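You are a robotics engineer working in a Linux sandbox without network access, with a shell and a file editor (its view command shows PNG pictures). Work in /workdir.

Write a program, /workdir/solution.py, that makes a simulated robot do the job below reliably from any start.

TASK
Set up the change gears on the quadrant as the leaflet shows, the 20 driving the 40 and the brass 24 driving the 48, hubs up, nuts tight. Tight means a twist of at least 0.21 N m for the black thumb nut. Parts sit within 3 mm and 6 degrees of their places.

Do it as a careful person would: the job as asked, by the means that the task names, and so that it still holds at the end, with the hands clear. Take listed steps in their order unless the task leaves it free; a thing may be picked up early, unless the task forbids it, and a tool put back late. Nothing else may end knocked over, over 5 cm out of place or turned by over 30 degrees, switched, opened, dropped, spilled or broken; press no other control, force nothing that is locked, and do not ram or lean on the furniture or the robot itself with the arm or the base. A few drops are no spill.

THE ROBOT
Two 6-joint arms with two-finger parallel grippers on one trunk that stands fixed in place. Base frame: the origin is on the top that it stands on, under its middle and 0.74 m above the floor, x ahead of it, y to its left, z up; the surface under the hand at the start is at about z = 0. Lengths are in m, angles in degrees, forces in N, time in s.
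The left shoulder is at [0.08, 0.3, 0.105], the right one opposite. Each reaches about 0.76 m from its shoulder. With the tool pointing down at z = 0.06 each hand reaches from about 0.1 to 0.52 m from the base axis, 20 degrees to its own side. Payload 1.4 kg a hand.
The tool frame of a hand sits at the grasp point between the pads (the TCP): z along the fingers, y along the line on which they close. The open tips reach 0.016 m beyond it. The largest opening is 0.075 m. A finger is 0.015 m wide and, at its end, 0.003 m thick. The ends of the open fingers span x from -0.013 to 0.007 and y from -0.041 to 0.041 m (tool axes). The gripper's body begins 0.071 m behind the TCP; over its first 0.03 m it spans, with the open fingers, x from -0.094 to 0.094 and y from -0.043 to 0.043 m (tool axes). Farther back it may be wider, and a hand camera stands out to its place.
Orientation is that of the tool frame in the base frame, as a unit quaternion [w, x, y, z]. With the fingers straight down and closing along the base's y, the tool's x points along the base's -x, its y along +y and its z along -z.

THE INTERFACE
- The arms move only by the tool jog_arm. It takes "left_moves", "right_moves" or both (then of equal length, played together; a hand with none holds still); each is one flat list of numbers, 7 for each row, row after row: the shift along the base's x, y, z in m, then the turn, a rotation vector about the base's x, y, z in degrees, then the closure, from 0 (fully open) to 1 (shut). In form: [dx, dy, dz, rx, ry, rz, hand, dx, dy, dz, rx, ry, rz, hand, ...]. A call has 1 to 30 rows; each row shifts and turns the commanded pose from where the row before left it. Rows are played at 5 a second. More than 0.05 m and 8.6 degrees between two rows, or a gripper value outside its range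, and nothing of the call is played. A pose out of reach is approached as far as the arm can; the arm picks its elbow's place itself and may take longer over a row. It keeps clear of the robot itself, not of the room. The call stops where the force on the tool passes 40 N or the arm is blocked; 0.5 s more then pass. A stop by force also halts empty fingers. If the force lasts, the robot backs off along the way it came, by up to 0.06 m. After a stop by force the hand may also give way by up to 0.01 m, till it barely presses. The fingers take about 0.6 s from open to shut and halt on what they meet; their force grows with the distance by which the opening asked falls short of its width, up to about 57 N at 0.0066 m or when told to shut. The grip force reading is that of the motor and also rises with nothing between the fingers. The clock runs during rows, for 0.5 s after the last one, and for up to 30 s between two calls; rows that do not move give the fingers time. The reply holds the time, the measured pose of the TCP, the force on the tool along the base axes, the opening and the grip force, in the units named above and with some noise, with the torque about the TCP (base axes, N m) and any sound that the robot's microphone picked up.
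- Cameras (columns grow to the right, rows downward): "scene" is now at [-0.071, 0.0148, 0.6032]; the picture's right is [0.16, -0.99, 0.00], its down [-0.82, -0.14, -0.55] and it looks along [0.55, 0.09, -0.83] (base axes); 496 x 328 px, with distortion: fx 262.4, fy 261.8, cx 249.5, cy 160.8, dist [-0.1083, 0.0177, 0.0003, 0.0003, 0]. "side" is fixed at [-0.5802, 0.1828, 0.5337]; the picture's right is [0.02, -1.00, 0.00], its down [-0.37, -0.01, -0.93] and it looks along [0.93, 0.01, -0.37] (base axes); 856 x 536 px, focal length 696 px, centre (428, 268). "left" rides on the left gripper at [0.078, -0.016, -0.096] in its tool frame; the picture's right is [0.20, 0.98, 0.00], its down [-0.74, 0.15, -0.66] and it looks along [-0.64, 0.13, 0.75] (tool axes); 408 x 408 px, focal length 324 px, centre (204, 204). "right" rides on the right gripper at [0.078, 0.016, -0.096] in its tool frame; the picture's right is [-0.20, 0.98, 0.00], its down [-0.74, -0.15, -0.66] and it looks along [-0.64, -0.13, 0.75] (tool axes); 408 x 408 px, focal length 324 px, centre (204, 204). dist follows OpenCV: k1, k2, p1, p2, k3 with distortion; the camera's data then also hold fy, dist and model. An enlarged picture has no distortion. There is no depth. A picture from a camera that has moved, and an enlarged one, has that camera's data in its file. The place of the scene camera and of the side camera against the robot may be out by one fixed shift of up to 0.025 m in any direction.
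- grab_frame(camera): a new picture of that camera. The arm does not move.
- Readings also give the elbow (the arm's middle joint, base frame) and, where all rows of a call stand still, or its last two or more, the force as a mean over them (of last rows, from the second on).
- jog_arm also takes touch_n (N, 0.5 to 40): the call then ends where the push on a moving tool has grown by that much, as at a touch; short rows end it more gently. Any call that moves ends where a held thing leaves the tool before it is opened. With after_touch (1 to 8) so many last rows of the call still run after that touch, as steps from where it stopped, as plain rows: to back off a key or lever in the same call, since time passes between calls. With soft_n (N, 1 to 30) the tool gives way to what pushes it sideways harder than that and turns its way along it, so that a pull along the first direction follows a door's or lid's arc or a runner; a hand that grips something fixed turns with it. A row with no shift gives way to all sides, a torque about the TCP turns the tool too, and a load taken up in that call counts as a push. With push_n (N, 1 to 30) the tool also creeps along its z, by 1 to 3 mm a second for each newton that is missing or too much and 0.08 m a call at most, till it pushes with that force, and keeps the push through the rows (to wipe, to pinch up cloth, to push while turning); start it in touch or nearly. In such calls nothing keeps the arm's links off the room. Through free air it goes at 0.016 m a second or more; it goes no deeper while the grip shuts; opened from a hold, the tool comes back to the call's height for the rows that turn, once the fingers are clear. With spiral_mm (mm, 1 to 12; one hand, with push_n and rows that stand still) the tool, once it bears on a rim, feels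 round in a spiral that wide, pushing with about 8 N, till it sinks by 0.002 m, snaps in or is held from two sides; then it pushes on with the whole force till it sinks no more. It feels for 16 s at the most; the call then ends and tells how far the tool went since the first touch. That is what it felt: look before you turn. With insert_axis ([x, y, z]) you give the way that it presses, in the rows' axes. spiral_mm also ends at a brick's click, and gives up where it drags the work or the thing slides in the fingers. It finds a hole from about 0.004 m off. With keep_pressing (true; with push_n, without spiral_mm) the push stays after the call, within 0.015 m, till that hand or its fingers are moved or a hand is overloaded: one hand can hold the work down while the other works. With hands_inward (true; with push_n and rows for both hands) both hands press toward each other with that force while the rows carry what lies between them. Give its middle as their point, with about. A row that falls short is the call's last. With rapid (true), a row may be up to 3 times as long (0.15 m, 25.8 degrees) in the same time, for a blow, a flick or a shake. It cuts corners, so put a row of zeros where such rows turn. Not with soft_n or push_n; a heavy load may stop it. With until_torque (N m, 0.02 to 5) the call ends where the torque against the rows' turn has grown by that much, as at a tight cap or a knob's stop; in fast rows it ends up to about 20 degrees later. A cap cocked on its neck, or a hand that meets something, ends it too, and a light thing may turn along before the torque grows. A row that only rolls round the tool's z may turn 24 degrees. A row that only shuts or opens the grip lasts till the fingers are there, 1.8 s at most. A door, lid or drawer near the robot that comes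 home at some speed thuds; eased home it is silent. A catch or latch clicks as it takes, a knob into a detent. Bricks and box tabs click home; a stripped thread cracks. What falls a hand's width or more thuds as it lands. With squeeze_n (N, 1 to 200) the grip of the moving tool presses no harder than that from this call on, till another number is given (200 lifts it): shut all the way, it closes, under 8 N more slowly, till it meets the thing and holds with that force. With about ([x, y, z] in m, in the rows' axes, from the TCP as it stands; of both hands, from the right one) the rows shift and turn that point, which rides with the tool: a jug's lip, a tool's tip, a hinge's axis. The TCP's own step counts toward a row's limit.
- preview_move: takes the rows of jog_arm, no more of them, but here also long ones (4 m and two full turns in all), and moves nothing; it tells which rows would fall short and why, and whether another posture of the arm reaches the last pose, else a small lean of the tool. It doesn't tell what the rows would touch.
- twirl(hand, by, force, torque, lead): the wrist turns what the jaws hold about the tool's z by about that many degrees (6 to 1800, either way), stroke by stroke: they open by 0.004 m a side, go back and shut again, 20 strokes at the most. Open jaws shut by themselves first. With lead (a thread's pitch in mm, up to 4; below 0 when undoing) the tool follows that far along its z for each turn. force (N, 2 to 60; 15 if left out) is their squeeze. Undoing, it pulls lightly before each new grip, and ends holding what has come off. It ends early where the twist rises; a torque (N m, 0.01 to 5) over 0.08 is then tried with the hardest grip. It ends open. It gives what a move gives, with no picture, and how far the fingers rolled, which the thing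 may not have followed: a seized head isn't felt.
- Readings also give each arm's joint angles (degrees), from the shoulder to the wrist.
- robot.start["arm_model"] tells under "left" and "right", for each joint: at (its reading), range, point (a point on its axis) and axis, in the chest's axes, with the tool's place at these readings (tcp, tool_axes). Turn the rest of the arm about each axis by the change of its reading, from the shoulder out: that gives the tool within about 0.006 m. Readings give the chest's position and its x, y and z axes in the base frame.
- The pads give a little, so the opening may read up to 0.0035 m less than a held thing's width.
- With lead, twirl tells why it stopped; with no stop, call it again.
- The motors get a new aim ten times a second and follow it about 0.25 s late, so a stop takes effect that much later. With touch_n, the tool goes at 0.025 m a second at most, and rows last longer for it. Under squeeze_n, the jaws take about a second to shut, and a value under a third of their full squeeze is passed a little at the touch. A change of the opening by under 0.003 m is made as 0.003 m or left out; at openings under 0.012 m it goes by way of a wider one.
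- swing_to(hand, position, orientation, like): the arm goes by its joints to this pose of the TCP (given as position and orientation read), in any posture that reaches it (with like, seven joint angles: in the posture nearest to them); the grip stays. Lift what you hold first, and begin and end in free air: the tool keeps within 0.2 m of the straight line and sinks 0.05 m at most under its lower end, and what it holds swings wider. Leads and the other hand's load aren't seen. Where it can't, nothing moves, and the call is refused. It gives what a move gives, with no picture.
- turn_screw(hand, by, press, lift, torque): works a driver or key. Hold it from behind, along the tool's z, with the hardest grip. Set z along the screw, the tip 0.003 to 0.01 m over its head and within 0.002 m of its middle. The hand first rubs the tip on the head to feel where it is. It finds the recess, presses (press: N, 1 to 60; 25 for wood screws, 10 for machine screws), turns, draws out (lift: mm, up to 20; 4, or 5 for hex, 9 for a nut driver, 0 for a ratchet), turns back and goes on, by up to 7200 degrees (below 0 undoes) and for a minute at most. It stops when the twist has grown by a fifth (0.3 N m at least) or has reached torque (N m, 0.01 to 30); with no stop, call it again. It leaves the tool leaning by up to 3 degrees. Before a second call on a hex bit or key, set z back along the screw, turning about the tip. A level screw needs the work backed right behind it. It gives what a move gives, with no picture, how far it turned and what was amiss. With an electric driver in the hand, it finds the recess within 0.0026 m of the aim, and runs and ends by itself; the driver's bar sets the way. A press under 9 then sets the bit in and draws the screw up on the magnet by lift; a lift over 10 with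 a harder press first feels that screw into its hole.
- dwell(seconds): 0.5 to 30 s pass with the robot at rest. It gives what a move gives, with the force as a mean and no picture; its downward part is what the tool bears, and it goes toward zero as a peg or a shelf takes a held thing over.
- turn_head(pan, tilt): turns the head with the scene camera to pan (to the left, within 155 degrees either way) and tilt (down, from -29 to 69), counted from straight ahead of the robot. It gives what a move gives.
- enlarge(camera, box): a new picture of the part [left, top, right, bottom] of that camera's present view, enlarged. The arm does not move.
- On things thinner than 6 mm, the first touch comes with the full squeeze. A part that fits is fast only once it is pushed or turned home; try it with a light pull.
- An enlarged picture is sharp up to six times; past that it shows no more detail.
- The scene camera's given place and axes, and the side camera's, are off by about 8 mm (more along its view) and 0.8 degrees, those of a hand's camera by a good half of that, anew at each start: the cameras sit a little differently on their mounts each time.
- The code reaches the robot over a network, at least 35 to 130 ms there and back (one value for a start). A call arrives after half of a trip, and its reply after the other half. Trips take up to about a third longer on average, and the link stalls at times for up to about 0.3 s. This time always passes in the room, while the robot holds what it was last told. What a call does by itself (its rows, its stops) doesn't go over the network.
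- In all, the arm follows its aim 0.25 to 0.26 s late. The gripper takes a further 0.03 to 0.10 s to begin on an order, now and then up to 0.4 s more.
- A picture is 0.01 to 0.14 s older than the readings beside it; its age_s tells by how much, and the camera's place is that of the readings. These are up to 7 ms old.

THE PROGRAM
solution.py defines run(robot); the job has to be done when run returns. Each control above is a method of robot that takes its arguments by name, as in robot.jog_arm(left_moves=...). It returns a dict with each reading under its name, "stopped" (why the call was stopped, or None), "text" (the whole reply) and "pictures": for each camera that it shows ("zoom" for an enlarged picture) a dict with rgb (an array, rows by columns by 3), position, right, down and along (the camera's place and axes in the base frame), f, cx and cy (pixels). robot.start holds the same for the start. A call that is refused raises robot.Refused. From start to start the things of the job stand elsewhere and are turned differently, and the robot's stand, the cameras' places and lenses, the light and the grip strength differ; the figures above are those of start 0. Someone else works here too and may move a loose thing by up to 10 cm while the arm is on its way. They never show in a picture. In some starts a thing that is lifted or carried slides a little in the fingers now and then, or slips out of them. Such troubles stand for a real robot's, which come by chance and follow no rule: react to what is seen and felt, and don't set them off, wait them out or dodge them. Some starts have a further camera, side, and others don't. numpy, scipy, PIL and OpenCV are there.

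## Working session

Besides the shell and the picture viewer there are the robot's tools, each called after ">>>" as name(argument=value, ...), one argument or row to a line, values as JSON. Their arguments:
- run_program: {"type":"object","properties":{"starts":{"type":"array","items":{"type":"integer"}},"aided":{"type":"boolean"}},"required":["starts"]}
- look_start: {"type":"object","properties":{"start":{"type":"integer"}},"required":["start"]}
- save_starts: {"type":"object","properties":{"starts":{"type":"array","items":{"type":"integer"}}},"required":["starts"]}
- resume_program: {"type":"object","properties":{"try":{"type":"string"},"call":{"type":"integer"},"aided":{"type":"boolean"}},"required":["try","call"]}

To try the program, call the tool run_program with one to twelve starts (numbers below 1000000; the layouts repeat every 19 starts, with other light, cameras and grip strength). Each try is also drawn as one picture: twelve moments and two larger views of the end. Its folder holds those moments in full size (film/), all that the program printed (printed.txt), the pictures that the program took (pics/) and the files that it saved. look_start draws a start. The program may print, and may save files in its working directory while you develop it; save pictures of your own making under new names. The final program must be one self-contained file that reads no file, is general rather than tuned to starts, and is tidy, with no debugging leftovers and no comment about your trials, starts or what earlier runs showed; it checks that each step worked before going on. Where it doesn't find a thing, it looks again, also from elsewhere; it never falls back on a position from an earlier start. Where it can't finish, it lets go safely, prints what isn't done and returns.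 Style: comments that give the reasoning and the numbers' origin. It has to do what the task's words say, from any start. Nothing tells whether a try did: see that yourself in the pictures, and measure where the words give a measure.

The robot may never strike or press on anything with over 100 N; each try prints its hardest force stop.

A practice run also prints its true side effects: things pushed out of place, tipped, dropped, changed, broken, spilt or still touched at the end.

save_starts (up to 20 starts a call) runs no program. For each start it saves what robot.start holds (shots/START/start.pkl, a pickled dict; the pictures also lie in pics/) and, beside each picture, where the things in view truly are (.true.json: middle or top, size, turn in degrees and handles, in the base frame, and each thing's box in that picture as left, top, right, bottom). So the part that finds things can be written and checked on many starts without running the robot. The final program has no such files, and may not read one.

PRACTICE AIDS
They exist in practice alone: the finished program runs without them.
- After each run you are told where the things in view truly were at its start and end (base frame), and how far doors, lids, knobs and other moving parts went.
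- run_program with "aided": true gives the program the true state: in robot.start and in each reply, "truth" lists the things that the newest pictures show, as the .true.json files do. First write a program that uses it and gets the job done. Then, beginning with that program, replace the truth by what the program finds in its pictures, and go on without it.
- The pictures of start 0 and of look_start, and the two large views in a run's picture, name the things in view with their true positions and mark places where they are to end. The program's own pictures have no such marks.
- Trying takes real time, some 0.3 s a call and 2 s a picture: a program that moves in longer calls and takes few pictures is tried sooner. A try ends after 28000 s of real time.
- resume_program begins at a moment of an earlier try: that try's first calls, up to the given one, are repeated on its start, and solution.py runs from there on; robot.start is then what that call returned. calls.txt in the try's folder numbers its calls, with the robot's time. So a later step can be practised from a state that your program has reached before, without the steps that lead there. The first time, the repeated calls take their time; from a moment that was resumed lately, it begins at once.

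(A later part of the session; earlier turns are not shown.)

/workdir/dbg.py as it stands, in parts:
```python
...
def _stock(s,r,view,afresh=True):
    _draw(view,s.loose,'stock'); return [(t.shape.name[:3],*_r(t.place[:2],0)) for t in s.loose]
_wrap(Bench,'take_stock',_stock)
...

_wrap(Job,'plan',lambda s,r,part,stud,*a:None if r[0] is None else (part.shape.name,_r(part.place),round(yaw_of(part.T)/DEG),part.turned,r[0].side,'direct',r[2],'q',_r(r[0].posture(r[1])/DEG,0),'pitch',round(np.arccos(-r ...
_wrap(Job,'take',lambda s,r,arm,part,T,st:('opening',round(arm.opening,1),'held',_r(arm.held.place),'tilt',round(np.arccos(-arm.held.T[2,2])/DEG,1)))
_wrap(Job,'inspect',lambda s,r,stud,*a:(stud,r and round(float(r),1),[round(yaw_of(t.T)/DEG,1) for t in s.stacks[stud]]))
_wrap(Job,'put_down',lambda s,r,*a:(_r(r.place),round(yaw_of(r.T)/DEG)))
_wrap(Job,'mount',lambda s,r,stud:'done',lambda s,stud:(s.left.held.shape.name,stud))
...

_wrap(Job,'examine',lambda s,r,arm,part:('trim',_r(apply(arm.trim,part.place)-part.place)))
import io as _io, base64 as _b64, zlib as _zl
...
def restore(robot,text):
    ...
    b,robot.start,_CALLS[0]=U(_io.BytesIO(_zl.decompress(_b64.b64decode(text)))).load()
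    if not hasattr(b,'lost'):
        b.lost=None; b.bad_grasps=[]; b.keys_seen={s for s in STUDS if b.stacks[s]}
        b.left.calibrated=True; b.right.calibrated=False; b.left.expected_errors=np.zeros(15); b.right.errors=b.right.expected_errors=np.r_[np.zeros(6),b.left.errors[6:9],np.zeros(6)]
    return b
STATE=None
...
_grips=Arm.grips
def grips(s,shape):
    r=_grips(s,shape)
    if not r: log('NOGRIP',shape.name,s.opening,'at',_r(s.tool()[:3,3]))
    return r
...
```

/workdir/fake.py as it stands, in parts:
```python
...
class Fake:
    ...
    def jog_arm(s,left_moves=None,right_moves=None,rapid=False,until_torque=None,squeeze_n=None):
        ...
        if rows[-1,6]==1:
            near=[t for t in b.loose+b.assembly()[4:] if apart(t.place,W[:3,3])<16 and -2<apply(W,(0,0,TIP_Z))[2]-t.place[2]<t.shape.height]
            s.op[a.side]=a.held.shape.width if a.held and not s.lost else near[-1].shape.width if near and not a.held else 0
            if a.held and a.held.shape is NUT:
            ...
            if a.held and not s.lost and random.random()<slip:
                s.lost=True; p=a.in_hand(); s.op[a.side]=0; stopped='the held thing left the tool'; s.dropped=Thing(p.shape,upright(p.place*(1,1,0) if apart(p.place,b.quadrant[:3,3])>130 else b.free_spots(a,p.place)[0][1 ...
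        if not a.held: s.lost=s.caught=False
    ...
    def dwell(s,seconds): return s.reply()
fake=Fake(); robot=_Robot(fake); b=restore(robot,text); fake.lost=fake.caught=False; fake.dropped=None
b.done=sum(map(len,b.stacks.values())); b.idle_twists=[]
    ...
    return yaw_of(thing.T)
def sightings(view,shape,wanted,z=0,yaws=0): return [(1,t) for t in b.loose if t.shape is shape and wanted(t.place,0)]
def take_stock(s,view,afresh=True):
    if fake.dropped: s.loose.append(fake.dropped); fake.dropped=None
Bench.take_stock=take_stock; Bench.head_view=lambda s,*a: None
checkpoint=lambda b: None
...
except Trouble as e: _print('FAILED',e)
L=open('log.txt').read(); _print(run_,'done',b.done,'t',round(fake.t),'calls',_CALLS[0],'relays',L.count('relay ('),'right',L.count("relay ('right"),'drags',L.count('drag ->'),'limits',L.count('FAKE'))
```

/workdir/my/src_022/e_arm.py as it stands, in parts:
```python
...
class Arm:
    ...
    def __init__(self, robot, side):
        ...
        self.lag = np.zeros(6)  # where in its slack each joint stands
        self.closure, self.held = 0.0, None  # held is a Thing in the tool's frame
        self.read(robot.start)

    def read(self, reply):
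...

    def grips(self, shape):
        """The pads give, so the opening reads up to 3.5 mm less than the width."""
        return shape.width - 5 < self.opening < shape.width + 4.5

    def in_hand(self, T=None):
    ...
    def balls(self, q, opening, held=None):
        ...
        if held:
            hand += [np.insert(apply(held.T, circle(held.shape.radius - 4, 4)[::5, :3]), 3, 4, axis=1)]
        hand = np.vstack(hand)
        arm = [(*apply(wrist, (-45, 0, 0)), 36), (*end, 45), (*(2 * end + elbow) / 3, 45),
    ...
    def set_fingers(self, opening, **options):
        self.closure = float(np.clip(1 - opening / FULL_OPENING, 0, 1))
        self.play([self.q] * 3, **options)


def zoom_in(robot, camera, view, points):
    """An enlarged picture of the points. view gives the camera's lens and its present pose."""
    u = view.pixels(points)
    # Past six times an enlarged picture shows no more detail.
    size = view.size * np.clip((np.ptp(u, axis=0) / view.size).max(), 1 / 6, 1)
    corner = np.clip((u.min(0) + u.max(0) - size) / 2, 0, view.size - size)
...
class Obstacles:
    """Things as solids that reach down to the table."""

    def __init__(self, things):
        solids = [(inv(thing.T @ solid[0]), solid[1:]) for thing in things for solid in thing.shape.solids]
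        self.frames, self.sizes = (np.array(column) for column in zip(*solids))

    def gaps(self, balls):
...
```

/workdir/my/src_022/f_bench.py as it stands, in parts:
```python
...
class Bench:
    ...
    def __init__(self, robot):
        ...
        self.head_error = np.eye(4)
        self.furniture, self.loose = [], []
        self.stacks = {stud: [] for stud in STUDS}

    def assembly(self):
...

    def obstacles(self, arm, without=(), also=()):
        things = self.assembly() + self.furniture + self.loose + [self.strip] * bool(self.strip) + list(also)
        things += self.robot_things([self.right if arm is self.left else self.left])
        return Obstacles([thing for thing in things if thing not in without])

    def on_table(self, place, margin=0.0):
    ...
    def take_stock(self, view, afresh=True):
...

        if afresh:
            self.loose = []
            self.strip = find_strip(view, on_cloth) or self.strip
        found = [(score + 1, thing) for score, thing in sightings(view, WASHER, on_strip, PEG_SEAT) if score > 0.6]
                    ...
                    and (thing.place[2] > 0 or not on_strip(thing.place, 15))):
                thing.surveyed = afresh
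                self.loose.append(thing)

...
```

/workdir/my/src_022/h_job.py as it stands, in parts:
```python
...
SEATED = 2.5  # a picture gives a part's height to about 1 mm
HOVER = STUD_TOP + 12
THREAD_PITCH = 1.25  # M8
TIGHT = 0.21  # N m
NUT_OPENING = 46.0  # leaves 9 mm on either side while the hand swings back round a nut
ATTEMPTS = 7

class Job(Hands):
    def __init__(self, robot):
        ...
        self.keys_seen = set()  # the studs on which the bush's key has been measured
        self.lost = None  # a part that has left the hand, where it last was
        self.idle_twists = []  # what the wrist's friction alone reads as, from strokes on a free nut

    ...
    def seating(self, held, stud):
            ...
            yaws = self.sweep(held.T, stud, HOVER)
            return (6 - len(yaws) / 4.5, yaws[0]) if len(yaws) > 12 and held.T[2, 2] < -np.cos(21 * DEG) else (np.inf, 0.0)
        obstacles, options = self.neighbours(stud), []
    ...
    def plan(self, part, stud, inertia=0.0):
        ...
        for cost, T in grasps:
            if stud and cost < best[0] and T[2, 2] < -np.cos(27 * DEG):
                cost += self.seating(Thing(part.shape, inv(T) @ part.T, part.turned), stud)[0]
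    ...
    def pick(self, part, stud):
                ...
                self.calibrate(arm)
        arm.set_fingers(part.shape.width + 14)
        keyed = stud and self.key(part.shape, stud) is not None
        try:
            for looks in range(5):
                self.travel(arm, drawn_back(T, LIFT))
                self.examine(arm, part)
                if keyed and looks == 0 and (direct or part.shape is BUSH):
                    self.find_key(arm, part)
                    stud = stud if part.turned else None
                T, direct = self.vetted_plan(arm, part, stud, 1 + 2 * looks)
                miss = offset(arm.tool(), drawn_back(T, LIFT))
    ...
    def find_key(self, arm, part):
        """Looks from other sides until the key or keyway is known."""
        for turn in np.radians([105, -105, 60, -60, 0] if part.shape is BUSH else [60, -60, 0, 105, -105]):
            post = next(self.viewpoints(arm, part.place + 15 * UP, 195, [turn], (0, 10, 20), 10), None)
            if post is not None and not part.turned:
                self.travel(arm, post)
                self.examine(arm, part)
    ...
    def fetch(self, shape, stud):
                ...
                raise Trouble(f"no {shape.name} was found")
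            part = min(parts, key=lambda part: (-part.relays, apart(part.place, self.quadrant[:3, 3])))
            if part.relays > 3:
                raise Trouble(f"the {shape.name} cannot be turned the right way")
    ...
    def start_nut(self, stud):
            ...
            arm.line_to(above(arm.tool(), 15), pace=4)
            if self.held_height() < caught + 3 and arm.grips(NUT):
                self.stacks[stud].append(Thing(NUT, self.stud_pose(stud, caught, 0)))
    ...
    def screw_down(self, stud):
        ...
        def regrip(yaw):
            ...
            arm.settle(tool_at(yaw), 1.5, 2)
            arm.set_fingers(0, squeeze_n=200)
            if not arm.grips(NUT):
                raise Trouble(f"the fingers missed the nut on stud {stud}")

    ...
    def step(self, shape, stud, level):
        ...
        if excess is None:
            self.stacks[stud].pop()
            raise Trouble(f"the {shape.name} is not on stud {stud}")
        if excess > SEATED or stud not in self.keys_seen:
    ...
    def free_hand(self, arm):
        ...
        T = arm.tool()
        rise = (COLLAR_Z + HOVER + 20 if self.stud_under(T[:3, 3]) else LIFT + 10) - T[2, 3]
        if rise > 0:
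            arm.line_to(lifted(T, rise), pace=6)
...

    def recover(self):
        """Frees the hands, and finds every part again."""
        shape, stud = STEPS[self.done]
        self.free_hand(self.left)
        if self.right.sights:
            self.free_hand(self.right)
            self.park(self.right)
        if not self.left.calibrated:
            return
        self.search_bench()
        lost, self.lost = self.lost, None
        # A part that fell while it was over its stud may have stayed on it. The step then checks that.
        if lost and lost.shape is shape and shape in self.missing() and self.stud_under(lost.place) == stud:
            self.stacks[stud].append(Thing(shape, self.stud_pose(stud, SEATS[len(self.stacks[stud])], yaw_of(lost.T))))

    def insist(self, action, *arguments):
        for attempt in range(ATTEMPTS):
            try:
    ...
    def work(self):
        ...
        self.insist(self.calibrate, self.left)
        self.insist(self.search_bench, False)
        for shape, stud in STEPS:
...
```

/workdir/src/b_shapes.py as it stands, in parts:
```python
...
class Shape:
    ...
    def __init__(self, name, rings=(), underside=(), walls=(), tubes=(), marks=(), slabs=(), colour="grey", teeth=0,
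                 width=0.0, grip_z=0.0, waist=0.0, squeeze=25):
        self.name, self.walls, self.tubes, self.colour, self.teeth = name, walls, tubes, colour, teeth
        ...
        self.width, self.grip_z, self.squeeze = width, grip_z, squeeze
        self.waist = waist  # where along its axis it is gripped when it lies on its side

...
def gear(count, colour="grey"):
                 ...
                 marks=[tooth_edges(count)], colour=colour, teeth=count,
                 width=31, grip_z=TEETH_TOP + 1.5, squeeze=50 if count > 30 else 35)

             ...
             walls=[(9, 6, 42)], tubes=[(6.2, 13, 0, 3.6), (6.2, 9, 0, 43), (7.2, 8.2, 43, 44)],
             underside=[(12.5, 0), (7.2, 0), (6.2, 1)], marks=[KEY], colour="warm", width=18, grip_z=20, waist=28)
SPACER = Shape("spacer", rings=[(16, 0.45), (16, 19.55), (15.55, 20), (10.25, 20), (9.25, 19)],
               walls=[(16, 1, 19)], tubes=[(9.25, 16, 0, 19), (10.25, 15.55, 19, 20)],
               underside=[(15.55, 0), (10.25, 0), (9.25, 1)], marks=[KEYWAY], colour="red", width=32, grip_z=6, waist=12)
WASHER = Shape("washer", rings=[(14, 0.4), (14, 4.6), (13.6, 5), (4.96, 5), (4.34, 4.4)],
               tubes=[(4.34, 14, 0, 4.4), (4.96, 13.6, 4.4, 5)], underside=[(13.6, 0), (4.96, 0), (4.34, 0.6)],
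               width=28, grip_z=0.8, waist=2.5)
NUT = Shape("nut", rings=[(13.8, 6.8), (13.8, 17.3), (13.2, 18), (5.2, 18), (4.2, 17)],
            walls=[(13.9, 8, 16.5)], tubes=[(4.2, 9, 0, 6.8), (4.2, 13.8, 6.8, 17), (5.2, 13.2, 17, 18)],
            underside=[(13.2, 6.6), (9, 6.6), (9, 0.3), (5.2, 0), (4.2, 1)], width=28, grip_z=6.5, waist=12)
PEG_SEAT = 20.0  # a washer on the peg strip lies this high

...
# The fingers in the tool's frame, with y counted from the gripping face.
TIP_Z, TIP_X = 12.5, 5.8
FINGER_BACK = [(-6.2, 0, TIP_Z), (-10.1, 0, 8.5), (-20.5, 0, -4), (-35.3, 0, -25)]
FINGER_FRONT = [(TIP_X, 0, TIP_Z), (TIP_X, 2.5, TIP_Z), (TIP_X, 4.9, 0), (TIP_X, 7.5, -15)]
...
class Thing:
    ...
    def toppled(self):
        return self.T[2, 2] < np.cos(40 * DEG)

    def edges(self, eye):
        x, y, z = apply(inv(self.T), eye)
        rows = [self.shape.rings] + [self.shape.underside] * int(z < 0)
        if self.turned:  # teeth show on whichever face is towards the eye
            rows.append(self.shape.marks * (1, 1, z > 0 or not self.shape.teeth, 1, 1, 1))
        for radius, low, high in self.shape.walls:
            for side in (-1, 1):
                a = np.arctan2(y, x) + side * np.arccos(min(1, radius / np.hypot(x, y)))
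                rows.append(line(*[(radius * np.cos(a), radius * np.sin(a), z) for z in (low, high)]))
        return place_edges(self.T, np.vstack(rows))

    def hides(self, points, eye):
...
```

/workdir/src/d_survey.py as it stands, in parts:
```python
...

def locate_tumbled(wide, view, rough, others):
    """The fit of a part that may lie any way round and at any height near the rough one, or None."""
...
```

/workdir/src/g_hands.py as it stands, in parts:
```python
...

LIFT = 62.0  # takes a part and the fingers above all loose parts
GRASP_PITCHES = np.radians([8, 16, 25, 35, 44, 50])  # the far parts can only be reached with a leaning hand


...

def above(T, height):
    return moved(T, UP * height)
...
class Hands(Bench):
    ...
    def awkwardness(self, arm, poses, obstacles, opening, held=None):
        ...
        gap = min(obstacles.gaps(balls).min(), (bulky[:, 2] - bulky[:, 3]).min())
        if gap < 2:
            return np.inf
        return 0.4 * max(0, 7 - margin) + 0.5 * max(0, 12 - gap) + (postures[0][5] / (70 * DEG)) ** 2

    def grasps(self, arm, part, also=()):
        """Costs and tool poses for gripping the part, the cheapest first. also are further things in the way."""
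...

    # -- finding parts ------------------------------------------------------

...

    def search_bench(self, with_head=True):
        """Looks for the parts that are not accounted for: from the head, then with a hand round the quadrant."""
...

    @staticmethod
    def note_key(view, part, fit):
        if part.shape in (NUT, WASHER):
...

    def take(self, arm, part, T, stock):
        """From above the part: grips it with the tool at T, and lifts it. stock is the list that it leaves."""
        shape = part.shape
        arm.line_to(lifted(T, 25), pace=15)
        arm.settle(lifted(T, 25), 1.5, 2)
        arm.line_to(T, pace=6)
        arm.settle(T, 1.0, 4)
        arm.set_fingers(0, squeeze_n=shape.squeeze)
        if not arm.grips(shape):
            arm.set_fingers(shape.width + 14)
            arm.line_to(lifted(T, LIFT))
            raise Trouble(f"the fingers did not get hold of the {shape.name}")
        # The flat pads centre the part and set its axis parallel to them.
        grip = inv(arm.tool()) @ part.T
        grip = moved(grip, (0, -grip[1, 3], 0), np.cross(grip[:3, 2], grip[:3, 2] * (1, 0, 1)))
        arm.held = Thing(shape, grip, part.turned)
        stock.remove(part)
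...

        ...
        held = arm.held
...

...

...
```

```bash
cd /workdir && cat > /tmp/e1.py <<'E'
from ed import *
between('src/d_survey.py','def locate_tumbled',None,'''def locate_tumbled(wide, view, rough, others, guesses=()):
    """The fit of a part that may lie any way round and at any height near the rough one, or None."""
    shape, best = rough.shape, (0.0, None)
    for T in [*guesses, rough.T, *tumbled_guesses(wide, view, shape, rough.middle)]:
        fit = locate_part(view, Thing(shape, T), (4, 4, 4, 0.08, 0.08, 0.08), others)
        part = Thing(shape, fit.seeming, bool(shape.teeth))
        strength = edge_strength(view, distinct_edges(view, part, others))
        count = np.isfinite(strength).sum()
        # Clutter rates up to about 0.68. Among the poses that rate higher, the one that explains most edges wins.
        rating = np.nansum(strength) / (count + 10) + outline_scores(wide, part, 3).max() / 4
        if rating > 0.68 and fit.share > 0.3 and part.bottom > -12 and count > len(distinct_edges(view, part)) / 2:
            best = max(best, ((rating - 0.5) * count, fit), key=lambda pair: pair[0])
    return best[1]
''')
sub('src/b_shapes.py',
("width=0.0, grip_z=0.0, waist=0.0, squeeze=25):","width=0.0, grip_z=0.0, waist=(0.0, 0.0), squeeze=25):"),
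("self.waist = waist  # where along its axis it is gripped when it lies on its side","self.waist = waist  # for a part that has fallen over: the width there, and where along its axis that is"),
("width=31, grip_z=TEETH_TOP + 1.5, squeeze=50 if count > 30 else 35)","width=31, grip_z=TEETH_TOP + 1.5, waist=(2 * count + 3.5, 6), squeeze=50 if count > 30 else 35)"),
("grip_z=20, waist=28)","grip_z=20,\n             waist=(18, 28))"),
("width=32, grip_z=6, waist=12)","width=32, grip_z=6,\n               waist=(32, 11))"),
("waist=2.5)","waist=(28, 2.5))"),
("width=28, grip_z=6.5, waist=12)","width=28, grip_z=6.5,\n            waist=(28, 12))"),
('''        return self.T[2, 2] < np.cos(40 * DEG)
''','''        return self.T[2, 2] < np.cos(40 * DEG)

    @property
    def width(self):
        return self.shape.waist[0] if self.toppled else self.shape.width

    def solids(self):
        """Its solids in the world. A fallen part counts as the upright cylinder round it."""
        if not self.fallen:
            return [(self.T @ T, *size) for T, *size in self.shape.solids]
        points = np.vstack(self.hulls()) - self.middle
        return [(upright(self.middle), 0, 0, np.hypot(*points.T[:2]).max(), points[:, 2].min(), points[:, 2].max())]
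'''))
sub('src/e_arm.py',
('''        self.closure, self.held = 0.0, None  # held is a Thing in the tool's frame
''','''        self.closure, self.held = 0.0, None  # held is a Thing in the tool's frame
        self.width = 0.0  # of what the fingers were last shut on
'''),
('''    def grips(self, shape):
        """The pads give, so the opening reads up to 3.5 mm less than the width."""
        return shape.width - 5 < self.opening < shape.width + 4.5
''','''    def grips(self):
        """The pads give, so the opening reads up to 3.5 mm less than the width."""
        return self.width - 5 < self.opening < self.width + 4.5
'''),
('''            hand += [np.insert(apply(held.T, circle(held.shape.radius - 4, 4)[::5, :3]), 3, 4, axis=1)]
''','''            hand += [np.insert(apply(held.T, circle(held.shape.radius - 4, 4)[::5, :3]), 3, 4, axis=1)]
'''),
('''        self.play([self.q] * 3, **options)
''','''        self.play([self.q] * 3, **options)

    def shut_on(self, width, squeeze):
        """Returns whether the fingers have met something that wide."""
        self.width = width
        self.set_fingers(0, squeeze_n=squeeze)
        return self.grips()
'''),
('''    """Things as solids that reach down to the table."""

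    def __init__(self, things):
        solids = [(inv(thing.T @ solid[0]), solid[1:]) for thing in things for solid in thing.shape.solids]
        self.frames, self.sizes = (np.array(column) for column in zip(*solids))
''','''    """Things as solids that reach down to the table. Those that end below floor are taken to be 12 mm lower."""

    def __init__(self, things, floor=-np.inf):
        solids = [(inv(T), size) for thing in things for T, *size in thing.solids()]
        self.frames, self.sizes = (np.array(column, float) for column in zip(*solids))
        self.sizes[(self.frames[:, 2, 2] > 0.99) & (self.sizes[:, 4] - self.frames[:, 2, 3] < floor), 4] -= 12
'''))
sub('src/f_bench.py',
('''        self.furniture, self.loose = [], []
''','''        self.furniture, self.loose = [], []
        self.drops = []  # the parts that have fallen, each where it was last
'''),
('''    def obstacles(self, arm, without=(), also=()):
        things = self.assembly() + self.furniture + self.loose + [self.strip] * bool(self.strip) + list(also)
        things += self.robot_things([self.right if arm is self.left else self.left])
        return Obstacles([thing for thing in things if thing not in without])
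''','''    def movables(self):
        return self.loose + [self.strip] * bool(self.strip)

    def obstacles(self, arm, without=(), also=(), floor=-np.inf):
        things = self.assembly() + self.furniture + self.movables() + list(also)
        things += self.robot_things([self.right if arm is self.left else self.left])
        return Obstacles([thing for thing in things if thing not in without], floor)
'''),
('''        if afresh:
            self.loose = []
''','''        standing = [thing for thing in self.loose if not thing.fallen]
        if afresh:
            self.loose = []
'''),
('''                thing.surveyed = afresh
''','''                # An outline does not tell for sure whether a dropped part has landed upright.
                thing.fallen = (any(drop.shape is thing.shape for drop in self.drops)
                                and all(apart(thing.place, known.place) > 20 for known in standing))
                thing.surveyed = afresh and not thing.fallen
'''))

p='src/g_hands.py'
between(p,'GRASP_PITCHES =','def above','''# The far parts can only be reached with a hand that leans away, those by the arm's foot with one that leans back.
GRASP_PITCHES = np.radians([8, 16, 25, 35, 44, 50, -16, -25, -35])


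def grasp_pose(part, yaw, pitch):
    """The more the hand leans, the nearer the part's axis comes to the lowest corner of the tips."""
    R, middle = hand_axes(yaw, pitch), -2.5 if part.shape is NUT else -1
    x = np.interp(pitch / DEG, [-45, -8, 8, 45], [TIP_BACK, middle, middle, TIP_X])
    height = part.shape.grip_z + ((TIP_X if pitch > 0 else TIP_BACK) - x) * np.sin(pitch)
    return spun(part.T, 0) @ pose(R, UP * height - R @ (x, 0, TIP_Z))


def side_grasp_pose(part, yaw, pitch):
    """For a toppled part: its waist 5 mm behind the tips, if that keeps them above what it lies on."""
    R = hand_axes(yaw, pitch)
    T = pose(R, apply(part.T, UP * part.shape.waist[1]) - R @ (0, 0, TIP_Z - 5))
    return above(T, max(0, part.bottom + 2 - apply(T, FINGER_BACK + FINGER_FRONT)[:, 2].min()))


def lean(grip):
    """The pitch of a hand that holds a part like grip, when the part is upright."""
    return np.arctan2(-grip[0, 2], -grip[2, 2])


''')
sub('src/b_shapes.py',
("TIP_Z, TIP_X = 12.5, 5.8\nFINGER_BACK = [(-6.2, 0, TIP_Z),","TIP_Z, TIP_X, TIP_BACK = 12.5, 5.8, -6.2\nFINGER_BACK = [(TIP_BACK, 0, TIP_Z),"))
sub(p,('''        if gap < 2:
            return np.inf
''','''        if gap < 2 or (balls[:, 2] - balls[:, 3]).min() < -1:
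            return np.inf
'''))
between(p,'    def grasps(self','    # -- finding parts','''    def surroundings(self, arm, part, also=()):
        """The obstacles for picking the part up: everything but itself and what bears it."""
        if part.fallen:
            return self.obstacles(arm, [part], also, part.bottom + 5)
        under = [thing for thing in (self.strip, *self.assembly())
                 if thing and part.place[2] > 10 and apart(thing.place, part.place) < (70 if thing is self.strip else 5)]
        return self.obstacles(arm, [part] + [thing for thing in under if thing.shape is not PLATE], also)

    @staticmethod
    def in_sight(arm, T, part, obstacles):
        """Whether the camera has a free line to the part's top with the tool at T."""
        top = np.r_[part.middle[:2], 2 * part.middle[2] - part.bottom]
        return obstacles.gaps(np.linspace((*top, 5), (*(T @ arm.mount())[:3, 3], 0), 15)).min() > 0

    @staticmethod
    def ways_to_grip(arm, part):
        """Tool poses that put the pads flat on the part, each with the cost of its lean."""
        if part.toppled:
            axis = part.T[:3, 2]
            for pitch, turn in itertools.product(GRASP_PITCHES, np.arange(0, 360, 10) * DEG):
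                T = side_grasp_pose(part, np.arctan2(axis[1], axis[0]) + turn, pitch)
                if abs(T[:3, 1] @ axis) < 0.1 and part.width < FULL_OPENING - 10:
                    # The nearer the hand is to the part's top, the less it has to lean to stand it up.
                    yield min(abs(lean(inv(T) @ part.T)) / (10 * DEG), 12), T
            return
        for pitch, turn in itertools.product(GRASP_PITCHES, np.arange(-120, 121, 10) * DEG):
            yaw = arm.heading(part.place) + turn
            T = grasp_pose(part, yaw, pitch)
            cost = abs(pitch) / (12 * DEG) + 2 * (pitch < 0) + 10 * abs(T[2, 1])
            if part.shape is BUSH:  # more than 37 degrees from the hand's plane, the key meets a pad
                cost += 0.15 * max(0, abs(wrap(yaw - yaw_of(part.T), np.pi)) / DEG - 25) * part.turned
            yield cost, T

    def grasps(self, arm, part, also=()):
        """Costs and tool poses for gripping the part, the cheapest first. also are further things in the way."""
        obstacles, found = self.surroundings(arm, part, also), []
        rim = apply(part.T, circle(part.shape.radius - 1, 0)[::3, :3])
        for cost, T in self.ways_to_grip(arm, part):
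            cost += self.reluctance(arm, T) + self.awkwardness(
                arm, [T, lifted(T, 25), lifted(T, LIFT), drawn_back(T, LIFT)], obstacles, part.width + 14)
            if cost < np.inf:
                # The part should not scrape along anything as it rises, nor be hidden from the camera beforehand.
                swept = np.vstack([rim + lifted(T, z)[:3, 3] - T[:3, 3] for z in (10, 20, 40)])
                cost += 10 * (obstacles.gaps(np.insert(swept, 3, 0, axis=1)).min() < 0)
                found.append((cost + 7 * (not self.in_sight(arm, drawn_back(T, LIFT), part, obstacles)), T))
        return sorted(found, key=lambda pair: pair[0])

''')
between(p,'    def search_bench','    @staticmethod\n    def note_key','''    def dropped(self):
        return [shape for shape in self.missing() if any(drop.shape is shape for drop in self.drops)]

    def survey(self, turn):
        """Takes stock from the head. Returns the places where a dropped part that is still missing may lie."""
        self.park(self.left)
        view = self.head_view(*turn)
        self.take_stock(view, afresh=turn == HEAD_TURNS[0])
        for thing in self.movables():
            view.cover(thing.hulls())
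        places = []
        for shape in self.dropped():
            for score, thing in fallen_sightings(view, shape, lambda place, give: self.on_table(place, -give)):
                if score > 0.35 and all(apart(thing.middle, place) > 60 for place in places):
                    places.append(thing.middle)
        return places[:3]

    def search_at(self, spots, turns=(0, -75, 75)):
        """Looks at the spots with the hand until no part is missing."""
        arm = self.left
        for spot, turn in itertools.product(spots, turns):
            post = next(self.viewpoints(arm, spot, 250, [turn * DEG], (0, 8, 16, 25, 35, 45), 15), None)
            if self.missing() and post is not None:
                arm.set_fingers(FULL_OPENING)
                self.travel(arm, post)
                self.take_stock(arm.look(), afresh=False)
                for shape in self.dropped():
                    part = Thing(shape, upright(spot))
                    if self.measure_fallen(arm, part, lambda place, give: apart(place, spot) < 130 + give):
                        self.loose.append(part)

    def search_bench(self, hints=()):
        """Looks for the parts that are not accounted for: at the hints, round the quadrant, and all over the table."""
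        self.search_at(hints)
        self.search_at(apply(self.quadrant, [(x, y, -20) for x, y in ((30, -50), (0, 0), (-110, -60), (110, 0), (60, -130), (-20, 80))]))
        for turn in HEAD_TURNS[1:]:
            if self.missing():
                self.search_at(self.survey(turn))

    def examine(self, arm, part):
        """Measures the part from the hand. If it is gone, it is struck off the list."""
        eye = (arm.tool() @ arm.mount())[:3, 3]
        sight = (part.middle - eye) / np.linalg.norm(part.middle - eye)

        def aside(way):
            """The way without its share along the line of sight."""
            return np.cross(sight, np.cross(way, sight))

        if not part.fallen and self.measure_upright(arm, part, aside):
            return
        if self.measure_fallen(arm, part, lambda place, give: np.linalg.norm(aside(place - part.middle)) < 35 + give, [part.T]):
            return
        self.loose.remove(part)
        self.take_stock(arm.look(), afresh=False)
        raise Trouble(f"the {part.shape.name} is not where it was")

    def measure_upright(self, arm, part, aside):
        """Returns whether the part was seen standing about where it should."""
        wide = arm.look()
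        for thing in self.assembly():
            wide.cover(thing.hulls())
        found = sightings(wide, part.shape, lambda place, give: np.linalg.norm(aside(place - part.place)) < 18 + give, part.place[2])
        if not found or found[0][0] < 0.3:
            return False
        near = Thing(part.shape, moved(part.T, aside(found[0][1].place - part.place)))
        view = arm.look(around(near, 7))
        others = [thing for thing in self.assembly() + self.loose if thing is not part]
        for doubt in (3.5, 9):
            fit = locate_part(view, near, (doubt, doubt, doubt, 0.005, 0.005, 0.02), others)
            if fit.share > 0.33:
                self.note_key(view, part, fit)
                if not part.surveyed:
                    part.T[:2, 3] = fit.T[:2, 3]
                arm.true_up(view, pose(p=fit.T[:3, 3]), pose(p=part.place))
                return True
        return False

    def measure_fallen(self, arm, part, wanted, guesses=()):
        """Returns whether the part was seen, lying any way round, at a place where wanted(place, give) holds."""
        wide, shape, tried = arm.look(), part.shape, []
        others = [thing for thing in self.assembly() + self.movables() if thing is not part]
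        for thing in others + self.robot_things([]) + [thing for thing in self.furniture if thing.shape is LEAFLET]:
            if thing.shape.colour == shape.colour and thing.shape is not PLATE:
                wide.cover(thing.hulls())
        found = [pair for z in (0, COLLAR_Z) for pair in fallen_sightings(wide, shape, wanted, z)]
        for score, rough in sorted(found, key=lambda pair: -pair[0]):
            pixel = wide.pixels(rough.middle)
            if score < 0.3 or len(tried) == 4 or any(apart(pixel, other) < 25 for other in tried):
                continue
            tried.append(pixel)
            view = arm.look(around(rough, 14))
            fit = locate_tumbled(wide, view, rough, others, guesses)
            seen = fit and Thing(shape, fit.T)
            if seen and all(np.linalg.norm(seen.middle - thing.middle) > 12 for thing in others if thing.shape is shape):
                # The sagging arm sees the table up to 10 mm high, and the plate is at 31 mm.
                part.T = above(fit.T, -seen.bottom * (seen.bottom < 18))
                part.fallen, part.turned, part.surveyed = part.bottom > 1 or part.T[2, 2] < np.cos(6 * DEG), False, False
                if not part.fallen:
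                    part.T = upright(part.place * (1, 1, 0), yaw_of(part.T))
                arm.true_up(view, pose(p=fit.T[:3, 3]), pose(p=part.place))
                return True
        return False

    def lookouts(self, arm, part, turns):
        """For each turn that has one, a tool pose with a free view of the part."""
        obstacles = self.surroundings(arm, part)
        for turn in turns:
            posts = self.viewpoints(arm, part.middle + 5 * UP, 195, [turn], (0, 10, 20), 10)
            yield from itertools.islice((T for T in posts if self.in_sight(arm, T, part, obstacles)), 1)

    def approach(self, arm, part, T):
        """Takes the tool to T and measures the part: from there, or if it is hidden there, beforehand."""
        post = T
        if not self.in_sight(arm, T, part, self.surroundings(arm, part)):
            turn = wrap(np.arctan2(-T[0, 1], T[1, 1]) - arm.heading(part.place))
            post = next(self.lookouts(arm, part, sorted(np.arange(-105, 106, 15) * DEG, key=lambda a: abs(a - turn))), T)
            part.surveyed = False
        self.travel(arm, post)
        self.examine(arm, part)
        if post is not T:
            trim = arm.trim
            self.travel(arm, T)
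            arm.trim = trim

''')
between(p,'    def take(self','    # -- bringing parts nearer','''    def take(self, arm, part, T, stock):
        """From above the part: grips it with the tool at T, and lifts it. stock is the list that it leaves."""
        shape = part.shape
        arm.line_to(lifted(T, 25), pace=15)
        arm.settle(lifted(T, 25), 1.5, 2)
        arm.line_to(T, pace=6)
        arm.settle(T, 1.0, 4)
        if not arm.shut_on(part.width, shape.squeeze):
            arm.set_fingers(part.width + 14)
            arm.line_to(lifted(T, LIFT))
            raise Trouble(f"the fingers did not get hold of the {shape.name}")
        # The flat pads centre the part and set its axis parallel to them.
        grip = inv(arm.tool()) @ part.T
        grip = moved(grip, turn=np.cross(grip[:3, 2], grip[:3, 2] * (1, 0, 1)))
        arm.held = Thing(shape, moved(grip, (0, -grip[1, 3], 0)), part.turned)
        stock.remove(part)
        top = lifted(T, max(LIFT, COLLAR_Z + HOVER - part.bottom if part.bottom > 25 else 0))  # clear of the studs
        arm.line_to(lifted(T, 20), pace=6)
        arm.line_to(top)
        arm.settle(top, 4, 2)
        self.check_grip(arm)

    def check_grip(self, arm):
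        """Measures how the part sits between the fingers; it may have slid."""
        held, fits = arm.held, []
        if arm.grips():
            view = arm.look(around(arm.in_hand(), 6))
            view.T = arm.mount()
            for doubt, tilt, share in ((1.2, 1.5, 0.38), (4, 6, 0.3)):
                fits.append(locate_part(view, held, (doubt, 0.4 * doubt, doubt, 0.4 * DEG, tilt * DEG, 0.7 * DEG)))
                if fits[-1].share > share:
                    held.T = fits[-1].T
                    return
        # In the hand's shadow few edges show. They will do if they bear out that nothing has changed.
        if not fits or fits[0].share < 0.24:
            raise Trouble(f"the {held.shape.name} is not seen in the hand")
        held.T = fits[0].T

    def let_go(self, arm, rise):
        """Opens the fingers a little and takes them straight up."""
        arm.held = None
        arm.set_fingers(arm.width + 12)
        arm.line_to(above(arm.tool(), rise))

''')
between(p,'    def free_spots',None,'''    def free_spots(self, arm, key, tilt):
        """Costs and poses for the held part, on free cloth where the left hand can grip it from any side."""
        shape, origin, found = arm.held.shape, arm.in_hand().place, []
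        obstacles = self.obstacles(arm)
        crowd = Obstacles(self.finished() + self.furniture + self.movables() + self.robot_things([]))
        for radius, heading in itertools.product(range(230, 411, 20), np.arange(-80, 60, 5) * DEG):
            spot = self.left.origin * (1, 1, 0) + radius * np.array([np.cos(heading), np.sin(heading), 0])
            room = crowd.gaps(np.array([[*spot, shape.radius + 20 * bool(tilt)]])).min()
            # Nearer to the robot's front than 200 mm, its guard stops some hand poses.
            if room > 18 and spot[0] > 200 and self.on_table(spot, shape.radius + 40):
                found.append((0.1 * max(0, 50 - room) + apart(spot, origin) / 150 + ((radius - 320) / 80) ** 2, spot))
        rest = resting(shape, tilt * arm.held.T[1, :3])  # tilted about the line on which the fingers close
        options = []
        for cost, spot in sorted(found, key=lambda pair: pair[0]):
            for yaw in np.arange(0, 360, 20) * DEG:
                P = upright(spot, yaw) @ rest
                T = P @ inv(arm.held.T)
                extra = self.awkwardness(arm, [T, above(T, 25), above(T, LIFT)], obstacles, arm.width + 12)
                if abs(tilt) > 45 * DEG:  # with its top towards the arm, it can be stood up next time
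                    extra += 2 * abs(wrap(np.arctan2(-P[1, 2], -P[0, 2]) - self.left.heading(spot)))
                elif key is not None:
                    extra += 2 * abs(wrap(yaw - key))
                if extra < np.inf:
                    options.append((cost + extra, P))
            if len(options) > 60:
                break
        return sorted(options, key=lambda pair: pair[0])

    def put_down(self, arm, key=None):
        """Puts the held part on a free spot, as upright as the hand can. Returns it."""
        pitch = lean(arm.held.T)
        # From up to 24 degrees, every part rights itself. Else it is laid on its side, or on its head as it was.
        for tilt in np.copysign(np.radians([0, 12, 24, 90, 100, 180]), pitch):
            spots = -48 * DEG < pitch - tilt < 56 * DEG and self.free_spots(arm, key, tilt)
            if spots:
                break
        else:
            raise Trouble(f"there is no free spot for the {arm.held.shape.name}")
        spot = spots[0][1]
        self.travel(arm, above(spot @ inv(arm.held.T), LIFT))
        try:
            self.check_grip(arm)
        except Trouble:  # a part that cannot be seen is still set down by touch
            if not arm.grips():
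                raise
        T = spot @ inv(arm.held.T)
        arm.line_to(above(T, LIFT - 6))
        arm.settle(above(T, LIFT - 6), 3, 2)
        arm.line_to(above(T, 45))
        if arm.press_down(45 + 12) > 12 + 7:
            arm.line_to(above(T, LIFT))
            self.loose.append(Thing(UNKNOWN, upright(spot[:3, 3] * (1, 1, 0))))
            raise Trouble("something is in the way on the table")
        part = arm.in_hand()
        part.T = above(part.T, -part.bottom) if part.toppled else upright(part.place * (1, 1, 0), yaw_of(part.T))
        part.fallen = bool(tilt)
        self.loose.append(part)
        self.let_go(arm, LIFT)
        return part
''')
sub(p,('''LIFT = 62.0  # takes a part and the fingers above all loose parts
''','''LIFT = 62.0  # takes a part and the fingers above all loose parts
HOVER = STUD_TOP + 12
'''))

p='src/h_job.py'
sub(p,("HOVER = STUD_TOP + 12\n",""),("ATTEMPTS = 7","ATTEMPTS = 10"),
("            if stud and cost < best[0] and T[2, 2] < -np.cos(27 * DEG):","            if stud and not part.fallen and cost < best[0] and 0 < lean(inv(T) @ part.T) < 27 * DEG:"),
("if len(yaws) > 12 and held.T[2, 2] < -np.cos(21 * DEG) else","if len(yaws) > 12 and abs(lean(held.T)) < 21 * DEG else"),
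('''        arm.set_fingers(part.shape.width + 14)
        keyed = stud and self.key(part.shape, stud) is not None
        try:
            for looks in range(5):
                self.travel(arm, drawn_back(T, LIFT))
                self.examine(arm, part)
                if keyed and looks == 0 and (direct or part.shape is BUSH):
                    self.find_key(arm, part)
                    stud = stud if part.turned else None
''','''        keyed = stud and self.key(part.shape, stud) is not None
        try:
            for looks in range(5):
                arm.set_fingers(part.width + 14)
                self.approach(arm, part, drawn_back(T, LIFT))
                if keyed and looks == 0 and not part.fallen and (direct or part.shape is BUSH):
                    self.find_key(arm, part)
                    stud = stud if part.turned else None
'''),
('''        for turn in np.radians([105, -105, 60, -60, 0] if part.shape is BUSH else [60, -60, 0, 105, -105]):
            post = next(self.viewpoints(arm, part.place + 15 * UP, 195, [turn], (0, 10, 20), 10), None)
            if post is not None and not part.turned:
''','''        turns = np.radians([105, -105, 60, -60, 0] if part.shape is BUSH else [60, -60, 0, 105, -105])
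        for post in self.lookouts(arm, part, turns):
            if not part.turned:
'''),
("key=lambda part: (-part.relays, apart(part.place, self.quadrant[:3, 3])))\n            if part.relays > 3:","key=lambda part: (-part.fallen, -part.relays, apart(part.place, self.quadrant[:3, 3])))\n            if part.relays > 6:"),
("caught + 3 and arm.grips(NUT)","caught + 3 and arm.grips()"),
('''            arm.set_fingers(0, squeeze_n=200)
            if not arm.grips(NUT):
''','''            if not arm.shut_on(NUT.width, 200):
'''),
('''            self.stacks[stud].pop()
''','''            self.drops.append(self.stacks[stud].pop())
'''),
('''            if not arm.grips(arm.held.shape):
                self.lost, arm.held = arm.in_hand(), None
''','''            if not arm.grips():
                self.drops.append(arm.in_hand())
                arm.held = None
'''),
('''        rise = (COLLAR_Z + HOVER + 20 if self.stud_under(T[:3, 3]) else LIFT + 10) - T[2, 3]
''','''        rise = (COLLAR_Z + HOVER if self.stud_under(T[:3, 3]) else LIFT - 10) - (arm.in_hand().bottom if arm.held else T[2, 3] - 20)
'''),
("        self.lost = None  # a part that has left the hand, where it last was\n",""),
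("self.insist(self.search_bench, False)","self.insist(self.search_bench)"))
between(p,'    def recover','    def insist','''    def recover(self):
        """Frees the hands, and finds every part again."""
        (shape, stud), earlier = STEPS[self.done], len(self.drops)
        self.free_hand(self.left)
        if self.right.sights:
            self.free_hand(self.right)
            self.park(self.right)
        if not self.left.calibrated or not self.missing():
            return
        hints = self.survey(HEAD_TURNS[0])
        # A part that fell while it was over its stud may have stayed on it. The step then checks that.
        for drop in self.drops[earlier:]:
            if drop.shape is shape and shape in self.missing() and self.stud_under(drop.place) == stud:
                self.stacks[stud].append(Thing(shape, self.stud_pose(stud, SEATS[len(self.stacks[stud])], yaw_of(drop.T))))
        self.search_bench([np.r_[drop.place[:2], 20] for drop in self.drops[-1:] if drop.shape in self.missing()] + hints)

''')
E
python3 /tmp/e1.py && grep -n "grips(" src/*.py
```

```text
src/e_arm.py:64:    def grips(self):
src/e_arm.py:214:        return self.grips()
src/g_hands.py:288:        if arm.grips():
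src/g_hands.py:379:            if not arm.grips():
src/h_job.py:339:            if self.held_height() < caught + 3 and arm.grips():
src/h_job.py:435:            if not arm.grips():
```

```bash
cd /workdir && cat > /tmp/e2.py <<'E'
from ed import *
sub('src/g_hands.py',('''                    part.T = upright(part.place * (1, 1, 0), yaw_of(part.T))
                arm.true_up''','''                    part.T = upright(part.place * (1, 1, 0), yaw_of(part.T))
                    self.note_key(view, part, fit)
                arm.true_up'''))
sub('dbg.py',('''def grips(s,shape):
    r=_grips(s,shape)
    if not r: log('NOGRIP',shape.name,s.opening''','''def grips(s):
    r=_grips(s)
    if not r: log('NOGRIP',s.width,s.opening'''),
('''    if not hasattr(b,'lost'):
        b.lost=None; b.bad_grasps=[]; b.keys_seen={s for s in STUDS if b.stacks[s]}
        b.left.calibrated=True; b.right.calibrated=False; b.left.expected_errors=np.zeros(15); b.right.errors=b.right.expected_errors=np.r_[np.zeros(6),b.left.errors[6:9],np.zeros(6)]
''','''    if not hasattr(b,'drops'):
        b.drops=[]; b.left.width=b.right.width=0
        for t in b.movables()+b.furniture+b.assembly(): t.fallen=False
'''),
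("[(t.shape.name[:3],*_r(t.place[:2],0)) for t in s.loose]","[(t.shape.name[:3]+'*'*t.fallen,*_r(t.place[:2],0)) for t in s.loose]"),
("'pitch',round(np.arccos(-r[1][2,2])/DEG)))","'pitch',round(np.arccos(-r[1][2,2])/DEG),'lean',round(lean(inv(r[1])@part.T)/DEG)))"),
("lambda s,r,*a:(_r(r.place),round(yaw_of(r.T)/DEG)))","lambda s,r,*a:(_r(r.place),round(yaw_of(r.T)/DEG),'tilt',_tilt(r.T),r.fallen))"),
("_wrap(Job,'examine',","""def _tilt(T): return round(np.arccos(np.clip(T[2,2],-1,1))/DEG)
def _true(s,shape):
    return [(_r(1000*np.array(t['centre']),0),t.get('tilt')) for t in getattr(s.robot,'truth',None) or [] if {'bush':'bush','spacer':'spacer','nut':'nut','washer':'washer'}.get(shape.name,'tooth') in t['name'] and (t.get('tilt',0)>3 or 0.026<t['centre'][2])]
_wrap(Job,'measure_fallen',lambda s,r,arm,part,*a:(r,part.shape.name,_r(part.middle,0),'tilt',_tilt(part.T),'bottom',_r(part.bottom,0),part.fallen,'true',_true(s,part.shape)))
_wrap(Job,'survey',lambda s,r,turn:(turn,_r(r,0)))
_wrap(Job,'examine',"""))
sub('fake.py',
("near=[t for t in b.loose+b.assembly()[4:] if apart(t.place,W[:3,3])<16 and -2<apply(W,(0,0,TIP_Z))[2]-t.place[2]<t.shape.height]","near=[t for t in b.loose+b.assembly()[4:] if apart(t.middle,W[:3,3])<20 and -2<apply(W,(0,0,TIP_Z))[2]-t.bottom<2*(t.middle[2]-t.bottom)]"),
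("a.held.shape.width if a.held and not s.lost else near[-1].shape.width","a.width if a.held and not s.lost else near[-1].width"),
("s.dropped=Thing(p.shape,upright(p.place*(1,1,0) if apart(p.place,b.quadrant[:3,3])>130 else b.free_spots(a,p.place)[0][1][:3,3]))","s.dropped=landed(p)"),
("fake=Fake();","""def landed(p):
    for k in range(999):
        tilt=random.choice([0,95,95] if p.shape is BUSH else [0,90] if p.shape is SPACER else [0,90,180] if p.shape is NUT else [0,180] if p.shape in(GEAR_20,GEAR_24) else [0])
        t=Thing(p.shape,upright(p.place*(1,1,0)+np.r_[random.gauss(0,40+k),random.gauss(0,40+k),0],random.uniform(-3,3))@resting(p.shape,(0,tilt*DEG,0))); t.fallen=True
        S=t.solids()[0]
        if b.obstacles(b.left).gaps(np.array([[*t.middle[:2],0,S[3]]])).min()>0 and b.on_table(t.place,30): log('LANDED',p.shape.name,_r(t.middle,0),tilt); return t
fake=Fake();"""),
("Bench.take_stock=take_stock; Bench.head_view=lambda s,*a: None","""def measure_fallen(s,arm,part,wanted,guesses=()):
    if part not in s.loose: return False
    part.turned=False
    if not part.toppled: part.fallen=False
    return True
Job.measure_fallen=measure_fallen
Bench.take_stock=take_stock; Bench.head_view=lambda s,*a: s.left.look()"""),
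("def sightings(view,shape,wanted,z=0,yaws=0)","def sightings(view,shape,wanted,z=0,yaws=0,tilt=0)"),
("'limits',L.count('FAKE'))","'limits',L.count('FAKE'),'drops',L.count('LANDED'),'troubles',L.count('PRINT'))"))
E
python3 /tmp/e2.py && ./mk.sh && (time python3 fake.py 020_start134 45) 2>&1 | tail -8 & (cd /workdir; sleep 3; python3 fake.py 020_start136 41 0.01 1 2>&1 | tail -8); wait
```

```text
  File "<string>", line 1774, in grasps_of
  File "<string>", line 1414, in grasps
  File "<string>", line 1360, in reluctance
AttributeError: 'Job' object has no attribute 'bad_grasps'

real	0m0.729s
user	0m0.790s
sys	0m0.092s
  File "<string>", line 1854, in fetch
  File "<string>", line 1791, in pick
  File "<string>", line 2243, in g
  File "<string>", line 1776, in plan
  File "<string>", line 1774, in grasps_of
  File "<string>", line 1414, in grasps
  File "<string>", line 1360, in reluctance
AttributeError: 'Job' object has no attribute 'bad_grasps'
```

```bash
cd /workdir && python3 - <<'E'
from ed import *
sub('dbg.py',("    if not hasattr(b,'drops'):","""    if not hasattr(b,'bad_grasps'):
        b.bad_grasps=[]; b.keys_seen={s for s in STUDS if b.stacks[s]}; b.left.calibrated=True; b.right.calibrated=False; b.left.expected_errors=np.zeros(15); b.right.errors=b.right.expected_errors=np.r_[np.zeros(6),b.left.errors[6:9],np.zeros(6)]
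    if not hasattr(b,'drops'):"""))
E
./mk.sh; for r in 152 153 154 156 158 162 165 166 167 168 169 170; do echo 022_start$r $(ls runs/022_start$r/state_* | head -1 | sed 's/.*_0*//; s/.b64//'); done >> my/firsts.txt; tail -12 my/firsts.txt | tr '\n' ' '
(time python3 fake.py 020_start134 45) 2>&1 | tail -8 & python3 fake.py 020_start136 41 0.01 1 2>&1 | tail -8; wait
```

```text
022_start152 41 022_start153 45 022_start154 41 022_start156 40 022_start158 41 022_start162 40 022_start165 41 022_start166 40 022_start167 41 022_start168 45 022_start169 44 022_start170 45 020_start134 done 15 t 1947 calls 795 relays 3 right 1 drags 0 limits 0 drops 0 troubles 0

real	0m45.043s
user	0m44.709s
sys	0m0.103s
Trouble: the nut cannot be turned the right way
Trouble: the nut cannot be turned the right way
Trouble: the nut cannot be turned the right way
Trouble: the nut cannot be turned the right way
Trouble: the nut cannot be turned the right way
Trouble: the nut cannot be turned the right way
FAILED 10 attempts at one step failed
020_start136 done 12 t 1947 calls 879 relays 17 right 1 drags 0 limits 0 drops 6 troubles 14
```

```bash
cd /tmp/fake/020_start136_41_0.01_1 && grep -E "LANDED|put_down|plan|PRINT|=====" log.txt | awk '!s[$0]++' | sed 's/np.float64(\([^)]*\))/\1/g; s/\.0\([],]\)/\1/g; s/, /,/g' | grep -A400 -m1 LANDED | grep -E "LANDED|put_down|PRINT|nut" | cut -c1-150 | head -60
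```

```text
[63] LANDED bush [448,323,11] 95
[63] PRINT Trouble: the left arm the held thing left the tool
[81] LANDED bush [410,412,11] 95
[81] put_down TROUBLE the left arm the held thing left the tool
[81] PRINT Trouble: the left arm the held thing left the tool
[112] put_down -> ([392.7,398,13],106,'tilt',90,True)
[139] put_down -> ([378.8,385.4,-0],-40,'tilt',0,False)
[180] LANDED bush [349,411,11] 95
[180] put_down TROUBLE the left arm the held thing left the tool
[180] PRINT Trouble: the left arm the held thing left the tool
[201] LANDED bush [365,437,22] 0
[201] put_down TROUBLE the left arm the held thing left the tool
[201] PRINT Trouble: the left arm the held thing left the tool
[362] put_down -> ([398.1,390.6,-0],-160,'tilt',0,False)
[431] put_down -> ([233.3,-71.6,-0],-100,'tilt',0,False)
[576] ===== nut A t 1375
[576] plan -> ('nut',[333,294,0],0,False,'left','direct',True,'q',[-5,3,124,40,-1,-11],'pitch',8,'lean',8)
[578] plan -> ('nut',[333,294,0],0,False,'left','direct',True,'q',[-5,3,124,40,-1,-11],'pitch',8,'lean',8)
[593] LANDED nut [489,316,9] 180
[593] PRINT Trouble: the left arm the held thing left the tool
[601] ===== nut A t 1441
[601] plan -> ('nut',[489.1,315.9,18],-13,False,'left','direct',False,'q',[-1,36,80,51,0,-4],'pitch',8,'lean',-172)
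[605] plan -> ('nut',[489.1,315.9,18],-13,False,'left','direct',False,'q',[-1,36,80,51,0,-4],'pitch',8,'lean',-172)
[628] put_down -> ([370.1,412.9,18],0,'tilt',180,True)
[628] plan -> ('nut',[370.1,412.9,18],0,False,'left','direct',False,'q',[17,15,111,41,2,4],'pitch',8,'lean',-172)
[630] plan -> ('nut',[370.1,412.9,18],0,False,'left','direct',False,'q',[17,15,111,41,2,4],'pitch',8,'lean',-172)
[653] put_down -> ([378.8,385.4,18],-12,'tilt',180,True)
[653] plan -> ('nut',[378.8,385.4,18],-12,False,'left','direct',False,'q',[12,-7,141,6,1,2],'pitch',35,'lean',-145)
[655] plan -> ('nut',[378.8,385.4,18],-12,False,'left','direct',False,'q',[12,-7,141,6,1,2],'pitch',35,'lean',-145)
[673] LANDED nut [344,463,9] 180
[673] put_down TROUBLE the left arm the held thing left the tool
[673] PRINT Trouble: the left arm the held thing left the tool
[681] ===== nut A t 1608
[681] plan -> ('nut',[344.1,462.5,18],-35,False,'left','direct',False,'q',[28,14,113,40,0,-3],'pitch',8,'lean',-172)
[684] plan -> ('nut',[344.1,462.5,18],-35,False,'left','direct',False,'q',[28,14,113,40,0,-3],'pitch',8,'lean',-172)
[707] put_down -> ([345.8,465,18],-20,'tilt',180,True)
[707] plan -> ('nut',[345.8,465,18],-20,False,'left','direct',False,'q',[28,15,112,41,0,-4],'pitch',8,'lean',-172)
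[709] plan -> ('nut',[345.8,465,18],-20,False,'left','direct',False,'q',[28,15,112,41,0,-4],'pitch',8,'lean',-172)
[732] put_down -> ([345.8,465,18],-31,'tilt',180,True)
[732] plan -> ('nut',[345.8,465,18],-31,False,'left','direct',False,'q',[28,-7,141,6,1,2],'pitch',35,'lean',-145)
[734] plan -> ('nut',[345.8,465,18],-31,False,'left','direct',False,'q',[28,-7,141,6,1,2],'pitch',35,'lean',-145)
[757] put_down -> ([345.8,465,18],-42,'tilt',180,True)
[757] plan -> ('nut',[345.8,465,18],-42,False,'left','direct',False,'q',[28,15,112,41,2,4],'pitch',8,'lean',-172)
[759] plan -> ('nut',[345.8,465,18],-42,False,'left','direct',False,'q',[28,15,112,41,2,4],'pitch',8,'lean',-172)
[782] put_down -> ([345.8,465,18],-36,'tilt',180,True)
[782] plan -> ('nut',[345.8,465,18],-36,False,'left','direct',False,'q',[28,15,112,41,2,4],'pitch',8,'lean',-172)
[784] plan -> ('nut',[345.8,465,18],-36,False,'left','direct',False,'q',[28,15,112,41,2,4],'pitch',8,'lean',-172)
[807] put_down -> ([345.8,465,18],-47,'tilt',180,True)
[807] plan -> ('nut',[345.8,465,18],-47,False,'left','direct',False,'q',[28,15,112,41,1,-3],'pitch',8,'lean',-172)
[809] plan -> ('nut',[345.8,465,18],-47,False,'left','direct',False,'q',[28,15,112,41,1,-3],'pitch',8,'lean',-172)
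[832] put_down -> ([359.1,439.5,18],-62,'tilt',180,True)
[832] plan -> ('nut',[359.1,439.5,18],-62,False,'left','direct',False,'q',[23,15,112,41,1,-3],'pitch',8,'lean',-172)
[834] plan -> ('nut',[359.1,439.5,18],-62,False,'left','direct',False,'q',[23,15,112,41,1,-3],'pitch',8,'lean',-172)
[857] put_down -> ([359.1,439.5,18],-62,'tilt',180,True)
[857] PRINT Trouble: the nut cannot be turned the right way
[861] ===== nut A t 1926
[861] PRINT Trouble: the nut cannot be turned the right way
[864] ===== nut A t 1929
[864] PRINT Trouble: the nut cannot be turned the right way
[867] ===== nut A t 1932
```

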